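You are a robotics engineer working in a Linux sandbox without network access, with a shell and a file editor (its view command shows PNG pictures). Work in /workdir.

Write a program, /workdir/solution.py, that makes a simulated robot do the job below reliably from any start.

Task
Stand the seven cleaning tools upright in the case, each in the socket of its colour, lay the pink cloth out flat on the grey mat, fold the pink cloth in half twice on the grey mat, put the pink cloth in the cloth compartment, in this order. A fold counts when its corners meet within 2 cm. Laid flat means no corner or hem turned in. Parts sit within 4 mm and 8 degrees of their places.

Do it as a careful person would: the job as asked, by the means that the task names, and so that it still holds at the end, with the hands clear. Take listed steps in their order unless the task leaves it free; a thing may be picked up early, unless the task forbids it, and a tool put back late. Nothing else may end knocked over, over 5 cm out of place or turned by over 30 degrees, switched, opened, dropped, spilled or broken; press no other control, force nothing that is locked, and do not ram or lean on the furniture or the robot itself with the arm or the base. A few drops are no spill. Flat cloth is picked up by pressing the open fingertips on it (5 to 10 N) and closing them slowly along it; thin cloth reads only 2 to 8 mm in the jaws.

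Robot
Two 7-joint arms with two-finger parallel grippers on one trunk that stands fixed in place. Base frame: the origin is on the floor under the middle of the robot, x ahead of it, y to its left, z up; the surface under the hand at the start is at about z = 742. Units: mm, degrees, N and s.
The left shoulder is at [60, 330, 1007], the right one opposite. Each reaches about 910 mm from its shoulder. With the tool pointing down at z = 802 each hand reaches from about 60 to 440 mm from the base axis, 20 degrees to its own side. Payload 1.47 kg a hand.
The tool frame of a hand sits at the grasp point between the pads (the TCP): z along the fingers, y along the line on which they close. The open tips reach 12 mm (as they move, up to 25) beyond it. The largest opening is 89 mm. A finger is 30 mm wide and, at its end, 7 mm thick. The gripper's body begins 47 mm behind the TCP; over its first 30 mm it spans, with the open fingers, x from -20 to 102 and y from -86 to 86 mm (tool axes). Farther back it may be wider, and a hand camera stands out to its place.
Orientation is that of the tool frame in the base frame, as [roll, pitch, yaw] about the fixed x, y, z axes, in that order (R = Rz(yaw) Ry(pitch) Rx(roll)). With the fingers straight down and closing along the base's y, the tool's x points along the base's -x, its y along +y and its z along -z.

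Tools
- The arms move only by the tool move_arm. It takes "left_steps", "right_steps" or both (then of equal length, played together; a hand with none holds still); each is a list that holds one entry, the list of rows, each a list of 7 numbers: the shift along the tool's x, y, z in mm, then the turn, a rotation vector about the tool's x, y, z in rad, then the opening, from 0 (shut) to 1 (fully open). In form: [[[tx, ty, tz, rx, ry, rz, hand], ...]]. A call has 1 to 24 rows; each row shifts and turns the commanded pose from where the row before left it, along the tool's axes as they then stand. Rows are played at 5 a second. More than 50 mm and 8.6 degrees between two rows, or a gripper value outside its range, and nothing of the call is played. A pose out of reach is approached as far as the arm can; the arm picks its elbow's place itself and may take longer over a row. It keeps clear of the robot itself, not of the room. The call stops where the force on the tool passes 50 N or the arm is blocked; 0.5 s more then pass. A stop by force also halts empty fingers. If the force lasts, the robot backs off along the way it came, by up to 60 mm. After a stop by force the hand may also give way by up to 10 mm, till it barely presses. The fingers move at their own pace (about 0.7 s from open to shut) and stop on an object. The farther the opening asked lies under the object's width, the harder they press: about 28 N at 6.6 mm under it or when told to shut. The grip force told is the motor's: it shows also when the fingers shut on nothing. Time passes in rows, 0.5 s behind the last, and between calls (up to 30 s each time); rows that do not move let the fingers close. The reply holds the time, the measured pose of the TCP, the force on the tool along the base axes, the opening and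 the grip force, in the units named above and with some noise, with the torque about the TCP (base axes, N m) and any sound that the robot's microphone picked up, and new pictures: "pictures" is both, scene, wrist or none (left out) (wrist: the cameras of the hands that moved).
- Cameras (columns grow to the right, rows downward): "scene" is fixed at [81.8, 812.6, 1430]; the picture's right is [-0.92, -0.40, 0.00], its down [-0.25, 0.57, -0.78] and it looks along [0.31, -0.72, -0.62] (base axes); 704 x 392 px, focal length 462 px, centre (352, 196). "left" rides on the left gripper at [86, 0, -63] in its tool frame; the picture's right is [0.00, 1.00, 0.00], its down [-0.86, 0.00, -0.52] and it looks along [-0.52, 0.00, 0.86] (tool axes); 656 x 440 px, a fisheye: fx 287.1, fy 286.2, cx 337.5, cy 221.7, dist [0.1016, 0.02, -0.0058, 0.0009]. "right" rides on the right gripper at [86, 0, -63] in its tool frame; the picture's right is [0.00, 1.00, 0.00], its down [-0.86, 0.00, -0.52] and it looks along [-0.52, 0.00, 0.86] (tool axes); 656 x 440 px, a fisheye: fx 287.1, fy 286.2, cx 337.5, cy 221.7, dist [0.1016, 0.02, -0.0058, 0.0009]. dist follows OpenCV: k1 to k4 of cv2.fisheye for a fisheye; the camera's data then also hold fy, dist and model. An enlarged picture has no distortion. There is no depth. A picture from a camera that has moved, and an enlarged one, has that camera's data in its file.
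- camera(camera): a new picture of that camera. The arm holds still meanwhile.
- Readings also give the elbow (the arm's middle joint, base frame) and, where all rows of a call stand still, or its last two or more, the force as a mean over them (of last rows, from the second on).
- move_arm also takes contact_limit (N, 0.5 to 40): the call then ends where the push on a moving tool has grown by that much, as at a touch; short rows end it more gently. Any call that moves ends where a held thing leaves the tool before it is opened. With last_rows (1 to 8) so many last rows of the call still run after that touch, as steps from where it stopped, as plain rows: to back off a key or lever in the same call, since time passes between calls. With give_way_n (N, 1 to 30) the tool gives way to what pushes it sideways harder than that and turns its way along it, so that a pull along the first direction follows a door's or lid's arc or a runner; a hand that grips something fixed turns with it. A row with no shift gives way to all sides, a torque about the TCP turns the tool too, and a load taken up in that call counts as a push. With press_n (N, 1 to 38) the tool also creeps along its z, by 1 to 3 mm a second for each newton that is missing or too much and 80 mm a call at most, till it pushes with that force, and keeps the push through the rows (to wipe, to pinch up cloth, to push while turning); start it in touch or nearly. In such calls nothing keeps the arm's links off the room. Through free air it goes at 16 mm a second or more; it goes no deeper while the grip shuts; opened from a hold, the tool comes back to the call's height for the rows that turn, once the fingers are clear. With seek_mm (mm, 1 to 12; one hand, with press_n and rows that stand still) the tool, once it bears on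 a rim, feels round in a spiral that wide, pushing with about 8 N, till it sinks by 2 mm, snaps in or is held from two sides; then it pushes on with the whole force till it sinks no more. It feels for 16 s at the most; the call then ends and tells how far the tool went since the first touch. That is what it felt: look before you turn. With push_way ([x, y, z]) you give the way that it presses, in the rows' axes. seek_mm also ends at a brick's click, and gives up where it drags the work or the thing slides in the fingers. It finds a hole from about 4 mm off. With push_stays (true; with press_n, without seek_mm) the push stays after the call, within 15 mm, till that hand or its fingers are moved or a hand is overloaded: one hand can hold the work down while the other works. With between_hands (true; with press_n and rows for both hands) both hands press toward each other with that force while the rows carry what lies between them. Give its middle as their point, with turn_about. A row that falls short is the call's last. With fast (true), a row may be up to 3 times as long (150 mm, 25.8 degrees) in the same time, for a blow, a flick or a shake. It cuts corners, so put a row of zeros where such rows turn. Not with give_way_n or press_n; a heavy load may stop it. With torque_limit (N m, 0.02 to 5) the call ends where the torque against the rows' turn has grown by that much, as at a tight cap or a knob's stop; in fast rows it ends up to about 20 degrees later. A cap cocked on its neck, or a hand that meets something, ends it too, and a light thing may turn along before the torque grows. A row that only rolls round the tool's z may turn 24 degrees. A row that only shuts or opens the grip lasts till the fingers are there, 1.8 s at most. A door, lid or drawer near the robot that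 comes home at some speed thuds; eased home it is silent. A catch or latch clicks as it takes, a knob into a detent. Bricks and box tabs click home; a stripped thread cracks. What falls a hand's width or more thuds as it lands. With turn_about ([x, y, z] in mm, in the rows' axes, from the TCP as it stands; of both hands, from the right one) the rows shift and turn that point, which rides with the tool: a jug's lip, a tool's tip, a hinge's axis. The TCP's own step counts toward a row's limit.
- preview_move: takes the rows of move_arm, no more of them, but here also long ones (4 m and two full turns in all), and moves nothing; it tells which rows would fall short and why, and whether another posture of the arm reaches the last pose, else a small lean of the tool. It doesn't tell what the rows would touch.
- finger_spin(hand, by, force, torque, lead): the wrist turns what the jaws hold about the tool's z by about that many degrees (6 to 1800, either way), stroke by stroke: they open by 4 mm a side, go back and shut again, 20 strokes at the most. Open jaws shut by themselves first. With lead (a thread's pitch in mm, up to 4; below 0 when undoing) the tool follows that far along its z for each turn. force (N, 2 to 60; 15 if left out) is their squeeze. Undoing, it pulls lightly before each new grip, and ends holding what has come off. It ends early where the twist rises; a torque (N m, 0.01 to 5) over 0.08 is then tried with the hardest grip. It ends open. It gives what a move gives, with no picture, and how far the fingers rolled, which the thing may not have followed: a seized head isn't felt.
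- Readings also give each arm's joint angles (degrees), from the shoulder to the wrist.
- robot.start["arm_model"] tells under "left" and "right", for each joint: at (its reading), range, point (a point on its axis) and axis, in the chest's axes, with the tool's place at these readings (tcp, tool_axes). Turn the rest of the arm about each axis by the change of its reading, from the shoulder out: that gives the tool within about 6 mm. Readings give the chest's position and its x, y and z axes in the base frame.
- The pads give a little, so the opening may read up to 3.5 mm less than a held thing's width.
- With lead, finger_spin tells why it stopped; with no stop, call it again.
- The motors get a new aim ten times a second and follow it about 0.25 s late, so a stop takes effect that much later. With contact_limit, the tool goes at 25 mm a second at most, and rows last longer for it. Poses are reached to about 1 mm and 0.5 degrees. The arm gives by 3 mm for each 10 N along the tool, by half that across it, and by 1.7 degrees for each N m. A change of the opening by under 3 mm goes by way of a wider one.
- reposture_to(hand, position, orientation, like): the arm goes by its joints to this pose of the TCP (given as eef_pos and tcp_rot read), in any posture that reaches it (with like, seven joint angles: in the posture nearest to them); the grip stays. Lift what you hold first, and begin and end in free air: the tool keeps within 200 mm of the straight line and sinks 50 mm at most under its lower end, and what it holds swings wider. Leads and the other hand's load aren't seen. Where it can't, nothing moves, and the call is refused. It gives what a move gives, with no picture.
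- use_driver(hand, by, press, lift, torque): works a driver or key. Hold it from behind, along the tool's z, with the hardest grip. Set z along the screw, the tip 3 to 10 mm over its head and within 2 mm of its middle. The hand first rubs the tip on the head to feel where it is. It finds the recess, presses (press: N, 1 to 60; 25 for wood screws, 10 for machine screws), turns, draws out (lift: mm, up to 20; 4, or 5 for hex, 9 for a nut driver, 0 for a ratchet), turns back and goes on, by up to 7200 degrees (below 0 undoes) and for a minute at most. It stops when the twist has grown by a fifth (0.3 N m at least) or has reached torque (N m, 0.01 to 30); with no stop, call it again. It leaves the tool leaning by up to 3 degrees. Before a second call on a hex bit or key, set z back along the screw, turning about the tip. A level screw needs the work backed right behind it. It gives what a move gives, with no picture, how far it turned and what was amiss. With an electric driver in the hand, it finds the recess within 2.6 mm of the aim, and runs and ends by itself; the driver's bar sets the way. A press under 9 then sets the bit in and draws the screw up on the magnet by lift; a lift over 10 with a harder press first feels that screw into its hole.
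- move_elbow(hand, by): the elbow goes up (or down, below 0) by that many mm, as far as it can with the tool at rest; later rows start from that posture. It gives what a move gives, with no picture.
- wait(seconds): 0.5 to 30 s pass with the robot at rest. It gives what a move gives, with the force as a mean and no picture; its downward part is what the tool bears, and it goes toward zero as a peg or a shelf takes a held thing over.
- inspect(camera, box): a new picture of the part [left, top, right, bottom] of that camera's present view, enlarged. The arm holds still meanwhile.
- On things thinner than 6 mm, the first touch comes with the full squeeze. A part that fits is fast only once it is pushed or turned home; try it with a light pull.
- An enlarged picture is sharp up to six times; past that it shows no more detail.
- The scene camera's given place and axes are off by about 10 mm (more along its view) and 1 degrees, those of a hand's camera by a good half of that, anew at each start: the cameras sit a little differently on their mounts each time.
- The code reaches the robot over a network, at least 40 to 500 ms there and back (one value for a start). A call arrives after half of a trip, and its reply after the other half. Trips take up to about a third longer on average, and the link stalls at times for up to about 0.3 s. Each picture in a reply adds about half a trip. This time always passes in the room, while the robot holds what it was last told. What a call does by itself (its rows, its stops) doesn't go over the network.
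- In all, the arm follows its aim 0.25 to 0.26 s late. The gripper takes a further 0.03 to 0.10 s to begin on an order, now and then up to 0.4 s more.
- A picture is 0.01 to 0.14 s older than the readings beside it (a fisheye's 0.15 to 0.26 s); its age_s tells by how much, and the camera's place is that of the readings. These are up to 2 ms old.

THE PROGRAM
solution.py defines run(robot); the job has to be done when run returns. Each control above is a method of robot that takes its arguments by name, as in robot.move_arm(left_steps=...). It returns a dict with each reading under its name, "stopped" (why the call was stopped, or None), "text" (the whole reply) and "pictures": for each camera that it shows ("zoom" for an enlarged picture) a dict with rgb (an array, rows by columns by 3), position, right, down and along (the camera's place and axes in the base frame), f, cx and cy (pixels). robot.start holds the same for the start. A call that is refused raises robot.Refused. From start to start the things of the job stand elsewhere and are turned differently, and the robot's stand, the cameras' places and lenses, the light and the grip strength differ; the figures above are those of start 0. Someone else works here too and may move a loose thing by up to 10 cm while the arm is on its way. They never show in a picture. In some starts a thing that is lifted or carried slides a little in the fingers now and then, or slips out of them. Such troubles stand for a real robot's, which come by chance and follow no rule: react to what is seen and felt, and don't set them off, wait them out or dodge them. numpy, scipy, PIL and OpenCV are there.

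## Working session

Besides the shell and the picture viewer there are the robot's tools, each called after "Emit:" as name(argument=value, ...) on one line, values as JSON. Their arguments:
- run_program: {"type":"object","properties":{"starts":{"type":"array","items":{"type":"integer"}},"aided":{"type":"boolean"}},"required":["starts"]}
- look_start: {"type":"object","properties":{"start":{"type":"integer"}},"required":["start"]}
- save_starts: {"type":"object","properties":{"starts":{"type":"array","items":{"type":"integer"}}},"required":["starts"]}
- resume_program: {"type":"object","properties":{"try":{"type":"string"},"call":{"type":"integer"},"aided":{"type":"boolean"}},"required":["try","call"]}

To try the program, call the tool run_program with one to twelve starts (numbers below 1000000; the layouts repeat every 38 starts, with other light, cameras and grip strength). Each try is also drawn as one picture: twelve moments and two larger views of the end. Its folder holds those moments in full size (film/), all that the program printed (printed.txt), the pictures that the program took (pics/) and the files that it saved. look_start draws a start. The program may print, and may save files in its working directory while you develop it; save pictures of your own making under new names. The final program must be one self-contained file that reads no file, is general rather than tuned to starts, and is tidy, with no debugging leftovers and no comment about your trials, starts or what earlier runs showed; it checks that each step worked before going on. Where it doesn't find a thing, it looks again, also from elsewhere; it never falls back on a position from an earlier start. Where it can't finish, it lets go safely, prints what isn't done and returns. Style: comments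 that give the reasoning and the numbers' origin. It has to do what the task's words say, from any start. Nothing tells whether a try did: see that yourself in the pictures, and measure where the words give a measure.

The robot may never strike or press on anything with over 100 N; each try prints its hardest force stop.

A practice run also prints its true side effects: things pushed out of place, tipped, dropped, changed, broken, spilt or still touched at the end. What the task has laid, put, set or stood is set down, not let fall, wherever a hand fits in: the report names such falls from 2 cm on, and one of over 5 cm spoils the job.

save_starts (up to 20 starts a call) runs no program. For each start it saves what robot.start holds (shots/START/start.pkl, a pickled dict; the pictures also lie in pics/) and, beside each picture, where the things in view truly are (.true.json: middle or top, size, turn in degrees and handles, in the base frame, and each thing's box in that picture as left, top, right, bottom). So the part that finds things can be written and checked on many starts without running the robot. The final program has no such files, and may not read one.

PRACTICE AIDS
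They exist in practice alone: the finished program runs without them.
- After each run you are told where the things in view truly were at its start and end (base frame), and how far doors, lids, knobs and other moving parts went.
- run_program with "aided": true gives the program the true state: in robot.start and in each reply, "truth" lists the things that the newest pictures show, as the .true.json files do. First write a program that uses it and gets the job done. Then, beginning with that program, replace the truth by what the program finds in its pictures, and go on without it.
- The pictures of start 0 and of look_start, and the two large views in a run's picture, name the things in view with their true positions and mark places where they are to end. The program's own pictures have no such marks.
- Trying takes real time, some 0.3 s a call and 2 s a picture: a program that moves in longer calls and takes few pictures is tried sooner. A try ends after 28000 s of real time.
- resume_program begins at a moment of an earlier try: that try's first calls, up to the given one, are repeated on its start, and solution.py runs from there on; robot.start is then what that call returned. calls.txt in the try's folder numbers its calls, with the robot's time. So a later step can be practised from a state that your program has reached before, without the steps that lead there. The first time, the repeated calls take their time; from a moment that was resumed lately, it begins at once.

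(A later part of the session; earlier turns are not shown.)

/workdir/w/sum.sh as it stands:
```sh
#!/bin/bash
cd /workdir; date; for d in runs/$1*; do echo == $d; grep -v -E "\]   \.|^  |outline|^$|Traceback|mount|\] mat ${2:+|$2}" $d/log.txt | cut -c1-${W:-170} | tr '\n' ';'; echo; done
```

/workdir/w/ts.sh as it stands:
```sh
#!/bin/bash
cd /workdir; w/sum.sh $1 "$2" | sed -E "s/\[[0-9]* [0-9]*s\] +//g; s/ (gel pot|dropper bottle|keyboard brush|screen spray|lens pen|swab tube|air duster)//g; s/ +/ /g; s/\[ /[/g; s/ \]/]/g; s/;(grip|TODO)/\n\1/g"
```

Emit:
run_program(starts=[25,2,16,20], aided=true)

```text
start 25: the program ran to its end; ended at 589 s after 333 calls; force stops 0; side effects: none; picture: runs/014_start25/film.png
truly, at the start (base frame, mm): black kit case middle [766.0, 273.0, 755.0], turned -172.0 degrees; blue screen spray middle [532.0, 129.0, 788.0], turned -131.0 degrees; red air duster middle [592.0, 456.0, 792.0], turned -19.0 degrees; purple dropper bottle middle [470.0, 150.0, 779.0], turned -161.0 degrees; yellow keyboard brush middle [477.0, 300.0, 783.0], turned -87.0 degrees; green gel pot middle [450.0, 447.0, 768.0], turned -50.0 degrees; orange swab tube middle [427.0, -25.0, 784.0], turned 48.0 degrees; teal lens pen middle [524.0, 456.0, 778.0], turned -74.0 degrees; pink cloth middle [582.0, -167.0, 763.0], its own corners [[527.0, -100.0, 751.0], [574.0, -160.0, 743.0], [543.0, -211.0, 755.0], [613.0, -87.0, 743.0]], 26% lying open; grey mat top [610.0, -105.0, 742.0], turned -90.0 degrees; cloth compartment top [712.0, 265.0, 746.0], turned -172.0 degrees
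truly, at the end (base frame, mm): black kit case middle [766.0, 273.0, 755.0], turned -172.0 degrees; blue screen spray middle [895.0, 230.0, 794.0], turned -179.0 degrees; red air duster middle [585.0, 453.0, 792.0], turned -23.0 degrees; purple dropper bottle middle [470.0, 150.0, 779.0], turned -161.0 degrees; yellow keyboard brush middle [477.0, 300.0, 783.0], turned -87.0 degrees; green gel pot middle [450.0, 447.0, 768.0], turned -50.0 degrees; orange swab tube middle [586.0, 72.0, 754.0], turned 26.0 degrees; teal lens pen middle [580.0, 416.0, 750.0], turned -115.0 degrees; pink cloth middle [582.0, -167.0, 763.0], its own corners [[527.0, -100.0, 751.0], [574.0, -160.0, 743.0], [543.0, -211.0, 755.0], [613.0, -87.0, 743.0]], 26% lying open; grey mat top [610.0, -105.0, 742.0], turned -90.0 degrees; cloth compartment top [712.0, 265.0, 746.0], turned -172.0 degrees

start 2: the program ran to its end; ended at 603 s after 377 calls; force stops 0; side effects: none; picture: runs/014_start2/film.png
truly, at the start (base frame, mm): black kit case middle [669.0, 285.0, 755.0], turned 95.0 degrees; blue screen spray middle [388.0, 422.0, 788.0], turned 140.0 degrees; red air duster middle [393.0, 69.0, 792.0], turned -86.0 degrees; purple dropper bottle middle [438.0, 153.0, 779.0], turned 37.0 degrees; yellow keyboard brush middle [468.0, 254.0, 783.0], turned -109.0 degrees; green gel pot middle [459.0, 370.0, 768.0], turned 162.0 degrees; orange swab tube middle [512.0, 222.0, 782.0], turned 167.0 degrees; teal lens pen middle [386.0, 183.0, 778.0], turned 171.0 degrees; pink cloth middle [533.0, -195.0, 762.0], its own corners [[459.0, -138.0, 757.0], [520.0, -186.0, 743.0], [504.0, -253.0, 762.0], [578.0, -103.0, 743.0]], 29% lying open; grey mat top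 [510.0, -155.0, 742.0], turned -90.0 degrees; cloth compartment top [663.0, 340.0, 746.0], turned 95.0 degrees
truly, at the end (base frame, mm): black kit case middle [669.0, 285.0, 755.0], turned 95.0 degrees; blue screen spray middle [619.0, 156.0, 794.0], turned 86.0 degrees; red air duster middle [481.0, 97.0, 757.0], turned -26.0 degrees; purple dropper bottle middle [742.0, 168.0, 785.0], turned 22.0 degrees; yellow keyboard brush middle [608.0, 209.0, 789.0], turned -97.0 degrees; green gel pot middle [653.0, 213.0, 774.0], turned 145.0 degrees; orange swab tube middle [657.0, 271.0, 758.0], turned 101.0 degrees; teal lens pen middle [743.0, 222.0, 784.0], turned 151.0 degrees; pink cloth middle [533.0, -195.0, 762.0], its own corners [[459.0, -138.0, 757.0], [520.0, -186.0, 743.0], [504.0, -253.0, 762.0], [578.0, -103.0, 743.0]], 29% lying open; grey mat top [510.0, -155.0, 742.0], turned -90.0 degrees; cloth compartment top [663.0, 340.0, 746.0], turned 95.0 degrees; teal t-shirt middle [338.0, 836.0, 784.0], its own corners (two of the hem, then the upper outer ends) [[245.0, 828.0, 744.0], [349.0, 855.0, 742.0], [258.0, 708.0, 752.0], [270.0, 896.0, 741.0]], the middle of its top edge [449.0, 804.0, 744.0], 12% lying open
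truly, parts that move: light switch rocker turns from -7 (shut) to 7 (open) degrees: 7 at the start, 7 to 7 on the way, 7 at the end

start 16: the program ran to its end; ended at 916 s after 507 calls; force stops 0; side effects: none; picture: runs/014_start16/film.png
truly, at the start (base frame, mm): black kit case middle [709.0, 109.0, 755.0], turned 101.0 degrees; blue screen spray middle [519.0, -80.0, 790.0], turned -90.0 degrees; red air duster middle [511.0, 335.0, 792.0], turned -143.0 degrees; purple dropper bottle middle [547.0, 26.0, 779.0], turned -122.0 degrees; yellow keyboard brush middle [517.0, 82.0, 783.0], turned -77.0 degrees; green gel pot middle [645.0, 350.0, 768.0], turned -175.0 degrees; orange swab tube middle [558.0, 207.0, 782.0], turned 16.0 degrees; teal lens pen middle [494.0, 1.0, 778.0], turned 67.0 degrees; pink cloth middle [659.0, -293.0, 764.0], its own corners [[574.0, -268.0, 754.0], [629.0, -322.0, 743.0], [652.0, -365.0, 750.0], [685.0, -213.0, 743.0]], 23% lying open; grey mat top [660.0, -255.0, 742.0], turned -90.0 degrees; cloth compartment top [699.0, 163.0, 746.0], turned 101.0 degrees
truly, at the end (base frame, mm): black kit case middle [709.0, 109.0, 755.0], turned 101.0 degrees; blue screen spray middle [670.0, -23.0, 794.0], turned -50.0 degrees; red air duster middle [918.0, 328.0, 792.0], turned -89.0 degrees; purple dropper bottle middle [793.0, 0.0, 785.0], turned -178.0 degrees; yellow keyboard brush middle [653.0, 27.0, 789.0], turned -40.0 degrees; green gel pot middle [700.0, 36.0, 774.0], turned 159.0 degrees; orange swab tube middle [747.0, 44.0, 788.0], turned 28.0 degrees; teal lens pen middle [791.0, 53.0, 784.0], turned 8.0 degrees; pink cloth middle [659.0, -293.0, 764.0], its own corners [[574.0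, -268.0, 754.0], [629.0, -322.0, 743.0], [652.0, -365.0, 750.0], [685.0, -213.0, 743.0]], 23% lying open; grey mat top [660.0, -255.0, 742.0], turned -90.0 degrees; cloth compartment top [699.0, 163.0, 746.0], turned 101.0 degrees; teal t-shirt middle [488.0, 736.0, 784.0], its own corners (two of the hem, then the upper outer ends) [[395.0, 728.0, 744.0], [499.0, 755.0, 742.0], [408.0, 608.0, 752.0], [420.0, 796.0, 741.0]], the middle of its top edge [599.0, 704.0, 744.0], 12% lying open

start 20: the program ran to its end; ended at 529 s after 295 calls; force stops 0; side effects: none; picture: runs/014_start20/film.png
truly, at the start (base frame, mm): black kit case middle [595.0, 301.0, 755.0], turned -83.0 degrees; blue screen spray middle [421.0, 372.0, 788.0], turned 165.0 degrees; red air duster middle [411.0, 81.0, 792.0], turned 168.0 degrees; purple dropper bottle middle [338.0, 266.0, 779.0], turned -152.0 degrees; yellow keyboard brush middle [366.0, 358.0, 783.0], turned -117.0 degrees; green gel pot middle [330.0, 411.0, 768.0], turned -79.0 degrees; orange swab tube middle [399.0, 422.0, 782.0], turned -84.0 degrees; teal lens pen middle [401.0, 143.0, 778.0], turned -138.0 degrees; pink cloth middle [499.0, -134.0, 761.0], its own corners [[475.0, -40.0, 752.0], [491.0, -126.0, 743.0], [444.0, -161.0, 743.0], [577.0, -92.0, 744.0]], 24% lying open; grey mat top [510.0, -155.0, 742.0], turned -90.0 degrees; cloth compartment top [602.0, 247.0, 746.0], turned -83.0 degrees; light switch rocker middle [836.0, -330.0, 1143.0], turned to 7.0 degrees (shut -7.0, open 7.0)
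truly, at the end (base frame, mm): black kit case middle [595.0, 301.0, 755.0], turned -83.0 degrees; blue screen spray middle [643.0, 430.0, 794.0], turned 160.0 degrees; red air duster middle [348.0, 271.0, 757.0], turned -24.0 degrees; purple dropper bottle middle [316.0, 274.0, 779.0], turned -150.0 degrees; yellow keyboard brush middle [657.0, 377.0, 789.0], turned -118.0 degrees; green gel pot middle [609.0, 373.0, 774.0], turned -63.0 degrees; orange swab tube middle [399.0, 422.0, 782.0], turned -84.0 degrees; teal lens pen middle [561.0, 316.0, 756.0], turned 93.0 degrees; pink cloth middle [499.0, -134.0, 761.0], its own corners [[475.0, -40.0, 752.0], [491.0, -126.0, 743.0], [444.0, -161.0, 743.0], [577.0, -92.0, 744.0]], 24% lying open; grey mat top [510.0, -155.0, 742.0], turned -90.0 degrees; cloth compartment top [602.0, 247.0, 746.0], turned -83.0 degrees; teal t-shirt middle [338.0, 836.0, 784.0], its own corners (two of the hem, then the upper outer ends) [[245.0, 828.0, 744.0], [349.0, 855.0, 742.0], [258.0, 708.0, 752.0], [270.0, 896.0, 741.0]], the middle of its top edge [449.0, 804.0, 744.0], 12% lying open
truly, parts that move: light switch rocker turns from -7 (shut) to 7 (open) degrees: 7 at the start, 7 to 7 on the way, 7 at the end
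```

```bash
cd /workdir; w/ts.sh 014 "spot.*\]$|off|refit|held|case True|  fit .* 0\.[5-9][0-9]* "
```

```text
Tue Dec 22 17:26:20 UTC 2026
== runs/014_start16
grip purple l 30
grip teal l 20
grip green l 10;inserted green [0.6 -1.2 1.9]
grip purple l 62
grip purple l -70;fit [-1.9 2.3 -0.4] 0.43 0.95
grip purple l 90
grip purple l 62
grip purple l 46;inserted purple [0.7 -0.2 -2.2]
grip yellow l 0;inserted yellow [-1.4 -0.9 0.3]
grip blue r 0;inserted blue [0.6 0.7 1.1]
grip teal r 62
grip teal l 20;inserted teal [1.2 0.1 -0.2]
grip orange l 20;inserted orange [-0.7 -0.3 2.8]
grip red l 20
grip red l 62
grip red l 46;fit [-1.5 2.4] 0.43 0.0;SETBACK the red is no longer where it was
grip red l 46;fit [-1.8 2.4] 0.44 0.0;SETBACK the red is no longer where it was
grip red l 46;fit [-1.8 2.4] 0.47 0.0;case False 0 [707.2 106.4] 100.24;SETBACK the case is no longer where it was;
== runs/014_start2
case False 0 [668.3 285.6] 95.01
grip red l 0;case False 0 [666.4 284.7] 96
grip orange l 0;case False 0 [666.6 284.8] 96;case False 0 [670.3 283.2] 94
grip green l 0;inserted green [0.7 -0.2 0.8]
grip purple l 10;inserted purple [-0.5 -1. 0.6]
grip yellow l 0;fit [-0.9 -1.3] 0.16 0.61;inserted yellow [0.2 -0.1 -0.1]
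grip blue l 0;inserted blue [0.7 -0.6 0.1]
grip teal l 10;inserted teal [-0.8 -0.8 0.];SETBACK there is no way to stand the orange up;case False 0 [668.1 286.7] 94.99;SETBACK there is no way to stand the orange up;case False 0 [665.9 283.7] 96;SETBACK there is no way to stand the orange up;case False 0 [668.9 284.] 94;SETBACK there is no way to stand the orange up;case False 0 [666.7 283.6] 96;SETBACK there is no way to stand the orange up;case False 0 [669.3 284.] 94;SETBACK there is no way to stand the orange up;case False 0 [669.3 284.1] 94;SETBACK there is no way to stand the orange up;case False 0 [666.4 283.4] 96;SETBACK there is no way to stand the orange up;case False 0 [666.5 283.9] 96;SETBACK there is no way to stand the orange up;case False 0 [666.6 284.5] 96;SETBACK there is no way to stand the orange up;
== runs/014_start20
grip teal l 0
grip red l 0
grip green l 0;inserted green [-0.4 0.8 1.9]
grip yellow l 0;inserted yellow [0.2 -0.6 0.1]
grip blue l 0;inserted blue [-0.3 1. -0.1];SETBACK there is no way to stand the teal up;SETBACK there is no way to stand the teal up;SETBACK there is no way to stand the teal up;SETBACK there is no way to stand the teal up;SETBACK there is no way to stand the teal up;SETBACK there is no way to stand the teal up;SETBACK there is no way to stand the teal up;SETBACK there is no way to stand the teal up;SETBACK there is no way to stand the teal up;SETBACK there is no way to stand the teal up;
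== runs/014_start25
grip orange l 20
grip teal l 20
grip blue l 46;inserted blue [3.8 3.2 -1.7]
grip red l 46
grip red l 46;fit [-1.8 -0.2] 0.42 0.0;SETBACK the red is no longer where it was
grip red l 46;fit [-1.4 -3.4] 0.44 0.0;SETBACK the red is no longer where it was
grip red l 46;fit [-0.1 -2.1] 0.23 0.0;SETBACK the red is no longer where it was
grip red l 46;fit [1.2 -3.5] 0.39 0.0;SETBACK the red is no longer where it was
grip red l 46;fit [-1.3 -3.3] 0.43 0.0;SETBACK the red is no longer where it was
grip red l 46;fit [-2.3 -2.9] 0.38 0.0;SETBACK the red is no longer where it was
grip red l 46;fit [1.6 0.8] 0.18 0.0;SETBACK the red is no longer where it was
grip red l 46;fit [1.7 -3.5] 0.45 0.0;SETBACK the red is no longer where it was
grip red l 46;fit [1.4 -3.2] 0.39 0.0;SETBACK the red is no longer where it was;
```

```bash
cd /workdir; ls; ls src w runs; wc -l src/*.py
```

```text
__pycache__
pics
runs
shots
solution.py
src
start0
w
runs:
003_start0
004_start1
004_start2
004_start22
005_start1
006_start1
007_start1
007_start34
007_start6
008_start1
008_start20
008_start22
008_start27
008_start34
008_start4
008_start7
008_start9
009_start1
009_start22
009_start34
009_start7
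009_start9
010_start0
010_start1
010_start11
010_start13
010_start2
010_start3
010_start4
010_start5
011_start0
011_start11
011_start13
011_start2
011_start4
011_start8
012_start13
012_start4
013_start11
013_start13
013_start4
014_start16
014_start2
014_start20
014_start25

src:
10_base.py
20_rig.py
30_find.py
32_toolsee.py
35_site.py
40_tools.py
50_clothsee.py

w:
a.png
build.sh
cal0.py
cfg.py
dev.py
exp1.py
exp2.py
hue.py
hue2.py
lib0.py
m_left0.png
m_left1.png
m_right0.png
m_right1.png
m_scene0.png
m_scene1.png
mont.py
pic.py
prof.py
rv.py
sol.py
sum.sh
t1.py
t2.py
t3.py
t4.py
t5.py
t6.py
t7.py
tab.py
ts.sh
  227 src/10_base.py
  201 src/20_rig.py
  142 src/30_find.py
  133 src/32_toolsee.py
  222 src/35_site.py
  233 src/40_tools.py
   93 src/50_clothsee.py
 1251 total
```

```bash
cd /workdir; cat src/10_base.py src/20_rig.py
```

```text
"""Packs the cleaning kit: seven tools into their sockets, then the cloth, spread and folded.

Everything is found with the two hand cameras, which are first calibrated on the case's
coloured rings. Every step is a loop of look, act, look again, so a thing that was moved or
that slipped is simply found anew. Lengths are in mm and angles in degrees, in the base frame.
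"""
import itertools
from dataclasses import dataclass
from functools import cached_property

import cv2
import numpy as np
from scipy.ndimage import gaussian_filter1d, map_coordinates, maximum_filter1d
from scipy.optimize import least_squares
from scipy.spatial import cKDTree
from scipy.spatial.transform import Rotation

# ------------------------------------------------------------------------------------------
# The workplace and the things (sizes as measured; their places are always looked for)
# ------------------------------------------------------------------------------------------
TABLE_Z = 740.0
MAT_Z = 742.0
MAT_SIZE = np.array([380.0, 360.0])
TABLE_FROM_MAT = np.array([[-210.0, -192.0], [320.0, 650.0]])     # its corners; a wall is behind
CASE_SIZE = np.array([298.0, 188.0])
CASE_TOP = 770.0
CASE_FLOOR = 746.0
COMPARTMENT_AT = np.array([55.0, 0.0])     # in the case's axes, x along its length
COMPARTMENT_SIZE = 180.0
RING_WIDTH = 4.0
SOCKET_PLAY = 1.0                   # a socket's radius exceeds its tool's by this much
UP = np.array([0.0, 0.0, 1.0])


@dataclass(frozen=True)
class Kind:
    """A cleaning tool: a coloured cylinder with a neutral top, and the socket it belongs in."""
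    name: str
    hue: float          # of body and ring, in white light
    socket: tuple       # in the case's axes
    radius: float
    rims: tuple         # (radius, height) of each edge round it, from the top of the body up

    @property
    def body(self):
        return self.rims[0][1]

    @property
    def height(self):
        return self.rims[-1][1]

    @property
    def shoulder(self):
        """The height up to which it has its full width."""
        return max(height for radius, height in self.rims if radius >= self.radius)


KINDS = (       # in packing order: those held lowest go first, while there is most room
    Kind("green gel pot", 129, (-69, 23), 18, ((18.3, 44), (18.3, 54.5), (16.8, 56))),
    Kind("purple dropper bottle", 268, (-122, -62), 13, ((13, 52), (7, 58.5), (7, 68), (2.5, 79))),
    Kind("yellow keyboard brush", 42, (-69, 69), 10, ((10, 58), (8.2, 66), (8, 86))),
    Kind("blue screen spray", 222, (-122, 62), 16, ((16, 74), (8, 82), (6, 86), (6, 96), (5, 97))),
    Kind("teal lens pen", 181, (-69, -69), 9.5, ((9.8, 64), (9.8, 74.5), (8.3, 76))),
    Kind("orange swab tube", 19, (-69, -26), 12, ((12.3, 72), (12.3, 82.5), (10.8, 84))),
    Kind("red air duster", 2, (-122, 0), 17, ((17, 82), (8, 90), (6, 94), (6, 104), (5, 105))),
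)


class Setback(Exception):
    """A step did not go as planned; its caller makes things safe, looks and tries again."""


class Slipped(Setback):
    """What a hand held has left it."""


# ------------------------------------------------------------------------------------------
# Geometry
# ------------------------------------------------------------------------------------------
def toward(angle):
    """The level unit vector (or vectors) with that bearing."""
    angle = np.radians(angle)
    return np.stack([np.cos(angle), np.sin(angle)], axis=-1)


def bearing(vector):
    return float(np.degrees(np.arctan2(vector[1], vector[0])))


def wrap(angle, middle=0.0, period=360.0):
    """The equivalent angle nearest to middle."""
    return (angle - middle + period / 2) % period - period / 2 + middle


def length(vectors):
    return np.linalg.norm(vectors, axis=-1)


def unit(vectors):
    return vectors / np.maximum(np.linalg.norm(vectors, axis=-1, keepdims=True), 1e-9)


def at_height(points, z):
    points = np.asarray(points, float)[..., :2]
    return np.concatenate([points, np.full(points.shape[:-1] + (1,), float(z))], axis=-1)


def outside(*excess):
    """The distance from a box or cylinder, given by how much a point exceeds each extent."""
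    excess = np.array(excess)
    return np.linalg.norm(np.maximum(excess, 0), axis=0) + np.minimum(excess.max(axis=0), 0)


@dataclass(frozen=True)
class Frame:
    """Where something lies on the table and how it is turned."""
    middle: np.ndarray
    turn: float

    def to_base(self, local):
        return self.middle + np.asarray(local) @ toward([self.turn, self.turn + 90])

    def to_local(self, points):
        return (np.asarray(points)[..., :2] - self.middle) @ toward([self.turn, self.turn + 90]).T

    def corners(self, size):
        return self.to_base(np.array([[-1, -1], [1, -1], [1, 1], [-1, 1]]) * size / 2)


@dataclass(frozen=True)
class Pose:
    """A hand's pose. From straight down, with its camera on the side that yaw points to, the
    fingers swing out along the level vector lean, by as many degrees as that is long. Unlike
    roll, pitch and yaw these numbers blend smoothly, and yaw tells which way the wrist turns."""
    tcp: np.ndarray
    yaw: float
    lean: np.ndarray = (0.0, 0.0)

    @cached_property
    def axes(self):
        swing = Rotation.from_rotvec([self.lean[1], -self.lean[0], 0], degrees=True)
        return (swing * Rotation.from_euler("xz", [180, self.yaw], degrees=True)).as_matrix()

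    @classmethod
    def putting(cls, local, point, yaw, lean=(0.0, 0.0)):
        """The pose that puts a point given in the tool's axes on a point in the room."""
        return cls(point - cls(point, yaw, lean).axes @ local, yaw, lean)

    def __add__(self, shift):
        return Pose(self.tcp + shift, self.yaw, self.lean)

    def moved_with(self, start, end):
        """The same pose on a thing that has moved from one frame on the table to another."""
        turn = Frame(np.zeros(2), end.turn - start.turn)
        return Pose(at_height(end.to_base(start.to_local(self.tcp)), self.tcp[2]),
                    self.yaw + turn.turn, turn.to_base(self.lean))

    def to_base(self, local):
        return self.tcp + np.asarray(local) @ self.axes.T

    def to_local(self, points):
        return (points - self.tcp) @ self.axes


# ------------------------------------------------------------------------------------------
# Pictures
# ------------------------------------------------------------------------------------------
class View:
    """A picture with its camera, corrected by mount (a shift and a turn in the camera's axes)
    and by white (the colour in which it shows a neutral surface)."""

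    def __init__(self, picture, mount, white=1.0):
        self.picture, self.white = picture, white
        given = np.array([picture["right"], picture["down"], picture["along"]])
        self.position = picture["position"] + mount[:3] @ given
        self.axes = Rotation.from_rotvec(mount[3:] @ given, degrees=True).apply(given)
        self.focal = np.array([picture["f"], picture.get("fy", picture["f"])])
        self.centre = np.array([picture["cx"], picture["cy"]]) - 0.75       # as array indices
        self.size = np.array(picture["rgb"].shape[1::-1])

    @cached_property
    def rgb(self):
        return (np.asarray(self.picture["rgb"]) / self.white).astype(np.float32)

    def _image_radius(self, angle):
        if self.picture.get("model") != "fisheye":
            return np.tan(np.minimum(angle, 1.5))
        return angle * np.polyval([*self.picture["dist"][::-1], 1.0], angle ** 2)

    def project(self, points):
        seen = (np.asarray(points) - self.position) @ self.axes.T
        angle = np.arctan2(length(seen[..., :2]), seen[..., 2])
        return self.centre + self.focal * unit(seen[..., :2]) * self._image_radius(angle)[..., None]

    def on_level(self, pixels, z):
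        """Where the rays of these pixels meet the level z."""
        offset = (pixels - self.centre) / self.focal
        angles = np.linspace(0, 1.5, 1500)
        angle = np.interp(length(offset), self._image_radius(angles), angles)[..., None]
        rays = np.concatenate([unit(offset) * np.sin(angle), np.cos(angle)], axis=-1) @ self.axes
        return self.position + rays * (z - self.position[2]) / rays[..., 2:]

    def shows(self, points):
        pixels = self.project(points)
        return np.all((pixels >= 0) & (pixels <= self.size - 1), axis=-1)

    def sample(self, image, points):
        """A one-channel image's values where these points appear (0 outside the picture)."""
        pixels = self.project(points)
        return map_coordinates(image, [pixels[..., 1], pixels[..., 0]], order=1)

    def resample(self, image, grid):
        """The image as it falls on a grid of points, such as that of level_grid."""
        pixels = self.project(grid).astype(np.float32)
        return cv2.remap(image, pixels[..., 0], pixels[..., 1], cv2.INTER_LINEAR)


def level_grid(middle, half, z, pitch):
    """A square of points round middle; x grows with the column and y with the row."""
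    steps = np.arange(-half, half + pitch / 2, pitch)
    return at_height(np.stack(np.meshgrid(steps, steps), axis=-1) + middle[:2], z)


def peak(image):
    return np.unravel_index(np.argmax(image), image.shape)


# ------------------------------------------------------------------------------------------
# The robot
# ------------------------------------------------------------------------------------------
OPEN = 89.0
STRIDE = 48.0       # mm and degrees per row, just under the limits of move_arm
SWING = 8.3
ROWS_PER_CALL = 24
TIP = np.array([0.0, 0.0, 25.0])    # between the fingertips of a hand opened by up to 40 mm
# From the arm model: the last bend lies 247 mm behind the TCP and 76 mm off the tool's axis,
# and gets at most 649 mm from the shoulder. Near that end the arm is slow, so less is used.
WRIST_BACK, WRIST_ASIDE, ARM_LENGTH = 247.0, 76.0, 636.0
ARM_FOLDED = 200.0
EASY_POSTURE = [-20, -27, 0, 130, 0, 75, 0]     # elbow up, wrist mid-range


class Hand:
    """One arm with its gripper and camera."""

    def __init__(self, rig, name, side):
        self.rig, self.name, self.side = rig, name, side
        self.shoulder = np.array([60.0, 330.0 * side, 1007.0])
        self.asked_gap = OPEN
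        self.mount, self.white = np.zeros(6), np.ones(3)
        view = View(rig.robot.start["pictures"][name], self.mount)
        self.camera_at = self.pose.to_local(view.position)
        self.camera_axes = view.axes @ self.pose.axes

    def reading(self, name):
        return self.rig.reply[f"{self.name}_{name}"]

    @property
    def gap(self):
        return self.reading("finger_gap")

    @property
    def pose(self):
        tcp = np.array(self.reading("eef_pos"), float)
        axes = Rotation.from_euler("xyz", self.reading("tcp_rot"), degrees=True).as_matrix()
        lean = np.degrees(np.arccos(np.clip(-axes[2, 2], -1, 1))) * toward(bearing(axes[:, 2]))
        upright = Rotation.from_rotvec([-lean[1], lean[0], 0], degrees=True)
        # The last joint tells how far the wrist is wound up from the arm's own direction.
        wound = self.heading(tcp) + self.side * self.reading("joint angles")[6]
        return Pose(tcp, wrap(bearing(upright.apply(axes[:, 0])), wound), lean)

    @property
    def tip(self):
        return self.pose.to_base(TIP)

    @property
    def rest_pose(self):
        """High, near and on its own side: out of the other hand's way and view."""
        return Pose(np.array([360.0, 500.0 * self.side, 1030.0]), 25.0 * self.side)

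    def heading(self, point):
        return bearing(point[:2] - self.shoulder[:2])

    def reaches(self, pose, spare=0.0):
        back = pose.to_local(self.shoulder) + WRIST_BACK * UP
        span = np.hypot(back[2], length(back[:2]) - WRIST_ASIDE)
        # The last joint turns 175 degrees either way; the elbow's swing uses some of that.
        wound = abs(wrap(pose.yaw - self.heading(pose.tcp)))
        # With the hand in line with the forearm the wrist would have to flip, so keep it bent.
        # The raised elbow makes the forearm up to 62 degrees steeper than the arm as a whole.
        bend = (np.degrees(np.arctan2(length(back[:2]) - WRIST_ASIDE, -back[2]))
                - np.interp(span, [200, 400, 600, 650], [62, 55, 28, 10]))
        return ARM_FOLDED <= span <= ARM_LENGTH - spare and wound <= 140 and bend >= 12

    def to(self, pose=None, gap=None, stride=STRIDE, rows=1):
        """One leg of a move. Those of the two hands are played together when joined by |."""
        return {self: (pose, gap, stride, rows)}

    def tip_pose(self, point, yaw, lean=(0.0, 0.0)):
        """The fingertips at point, leaning outward beyond lean as far as the reach demands."""
        for extra in range(0, 91, 3):
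            pose = Pose.putting(TIP, point, yaw, lean + extra * toward(self.heading(point)))
            if self.reaches(pose):
                return pose
        raise Setback(f"the {self.name} hand can't reach {np.round(point)}")

    def view_pose(self, target, distance, slant=0.0, twist=0.0, above=14.0):
        """A pose whose camera sees target from that distance, from slant degrees off the
        vertical on the shoulder's side, or from as near to that as the arm gets.
        The target shows above the picture's middle, since the fingers fill the lower part."""
        heading = self.heading(target)
        sight = np.array([0, -np.sin(np.radians(above)), np.cos(np.radians(above))]) @ self.camera_axes
        upright = Pose(target, heading + twist).axes @ sight
        own_lean = np.degrees(np.arccos(-upright[2])) * unit(upright[:2])
        for further, angle in itertools.product((0, 50, 100, 150, 200),
                                                sorted(range(-36, 57, 4), key=lambda a: abs(a - slant))):
            pose = Pose.putting(self.camera_at + (distance + further) * sight, target, heading + twist,
                                angle * toward(heading) - own_lean)
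            if self.reaches(pose, spare=10):
                return pose
        raise Setback(f"the {self.name} hand can't get a view of {np.round(target)}")

    def look(self):
        return View(self.rig.robot.camera(camera=self.name)["pictures"][self.name], self.mount, self.white)

    def look_closely(self, points):
        """An enlarged picture that takes in these points, as far as they are in view."""
        pose = self.pose
        right, down, along = self.camera_axes @ pose.axes.T
        whole = View(dict(self.rig.robot.start["pictures"][self.name], right=right, down=down,
                          along=along, position=pose.to_base(self.camera_at)), self.mount)
        pixels = whole.project(points).reshape(-1, 2)
        low = np.clip(pixels.min(axis=0) - 4, 0, whole.size - 40)
        high = np.clip(pixels.max(axis=0) + 4, low + 39, whole.size - 1)
        reply = self.rig.robot.inspect(camera=self.name, box=[int(v) for v in (*low, *high)])
        return View(reply["pictures"]["zoom"], self.mount, self.white)


class Rig:
    """Turns poses into the robot's rows and keeps its latest readings."""

    def __init__(self, robot):
        self.robot = robot
        self.reply = robot.start
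        self.left, self.right = self.hands = Hand(self, "left", 1), Hand(self, "right", -1)

    def other(self, hand):
        return self.right if hand is self.left else self.left

    def _rows(self, legs):
        """Rows for each hand that takes part, and the pose that each row ends in."""
        hands = [hand for hand in self.hands if any(hand in leg for leg in legs)]
        states = {hand: [np.r_[hand.pose.tcp, hand.pose.yaw, hand.pose.lean, hand.asked_gap]]
                  for hand in hands}
        for leg in legs:
            ends = {hand: states[hand][-1].copy() for hand in hands}
            count = 1
            for hand, (pose, gap, stride, rows) in leg.items():
                if pose is not None:
                    ends[hand][:6] = *pose.tcp, wrap(pose.yaw, hand.heading(pose.tcp)), *pose.lean
                if gap is not None:
                    ends[hand][6] = gap
                change = ends[hand] - states[hand][-1]
                count = max(count, rows, length(change[:3]) / stride,
                            (abs(change[3]) + length(change[4:6])) / SWING)
            for hand in hands:
                states[hand] += list(np.linspace(states[hand][-1], ends[hand], int(np.ceil(count)) + 1)[1:])
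        rows, poses = {}, {}
        for hand in hands:
            path = [Pose(state[:3], state[3], state[4:6]) for state in states[hand]]
            rows[hand] = [np.r_[a.to_local(b.tcp), Rotation.from_matrix(a.axes.T @ b.axes).as_rotvec(),
                                np.clip(state[6] / OPEN, 0, 1)].round(6).tolist()
                          for a, b, state in zip(path, path[1:], states[hand][1:])]
            poses[hand] = path[1:]
        return rows, poses

    def _raise_elbows(self, legs):
        """Move by move an elbow sags outward. Reaching out from there would wind the shoulder
        up to its stop, so the elbow is raised before a long move."""
        for hand in self.hands:
            goals = [leg[hand][0] for leg in legs if hand in leg and leg[hand][0]]
            lift, roll = np.radians(hand.reading("joint angles")[1:3])
            sag = np.degrees(np.arcsin(abs(np.sin(lift) * np.sin(roll))))
            wound_up = lift < 0 and np.cos(roll) < 0
            if sag > 20 and not wound_up and any(length(goal.tcp - hand.pose.tcp) > 100 for goal in goals):
                self.reply = self.robot.move_elbow(hand=hand.name, by=200)

    def move(self, *legs, **options):
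        """Plays the legs. Returns whether a touch (contact_limit) ended them early; any other
        early end is a Setback."""
        if not options:
            self._raise_elbows(legs)
        rows, poses = self._rows(legs)
        count = len(next(iter(rows.values())))
        for first in range(0, count, ROWS_PER_CALL):
            last = min(first + ROWS_PER_CALL, count)
            steps = {f"{hand.name}_steps": [rows[hand][first:last]] for hand in rows}
            self.reply = self.robot.move_arm(**steps, **options)
            stopped = self.reply["stopped"]
            if stopped and ("as much as was asked" in stopped or "seek_mm" in options):
                return True
            if stopped:
                raise (Slipped if "left the tool" in stopped else Setback)(stopped)
            for hand in rows:
                # A row out of reach ends a call without a stop. Pressing moves the hand too.
                if "press_n" not in options and length(hand.pose.tcp - poses[hand][last - 1].tcp) > 15:
                    raise Setback(f"the {hand.name} arm fell short")
                hand.asked_gap = rows[hand][last - 1][6] * OPEN
        return False

    def settle(self):
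        """The arm lags by 0.25 s and a picture is as old again, so wait before measuring."""
        self.reply = self.robot.wait(seconds=0.5)

    def rest(self, hand):
        """Takes an empty hand up and aside, and undoes any twist that its arm has gathered."""
        pose = hand.rest_pose
        if hand.pose.tcp[2] < 940:
            self.move(hand.to(Pose(at_height(hand.pose.tcp, 950), hand.pose.yaw, hand.pose.lean)))
        twist = np.abs(np.subtract(hand.reading("joint angles"), EASY_POSTURE))[[0, 2, 4, 6]]
        if np.any(twist > [120, 90, 70, 130]):
            angles = Rotation.from_matrix(pose.axes).as_euler("xyz", degrees=True)
            self.reply = self.robot.reposture_to(hand=hand.name, position=pose.tcp.tolist(),
                                                 orientation=angles.tolist(), like=EASY_POSTURE)
        if length(hand.pose.tcp - pose.tcp) > 20 or hand.asked_gap < OPEN - 1:
            self.move(hand.to(pose, OPEN))
```

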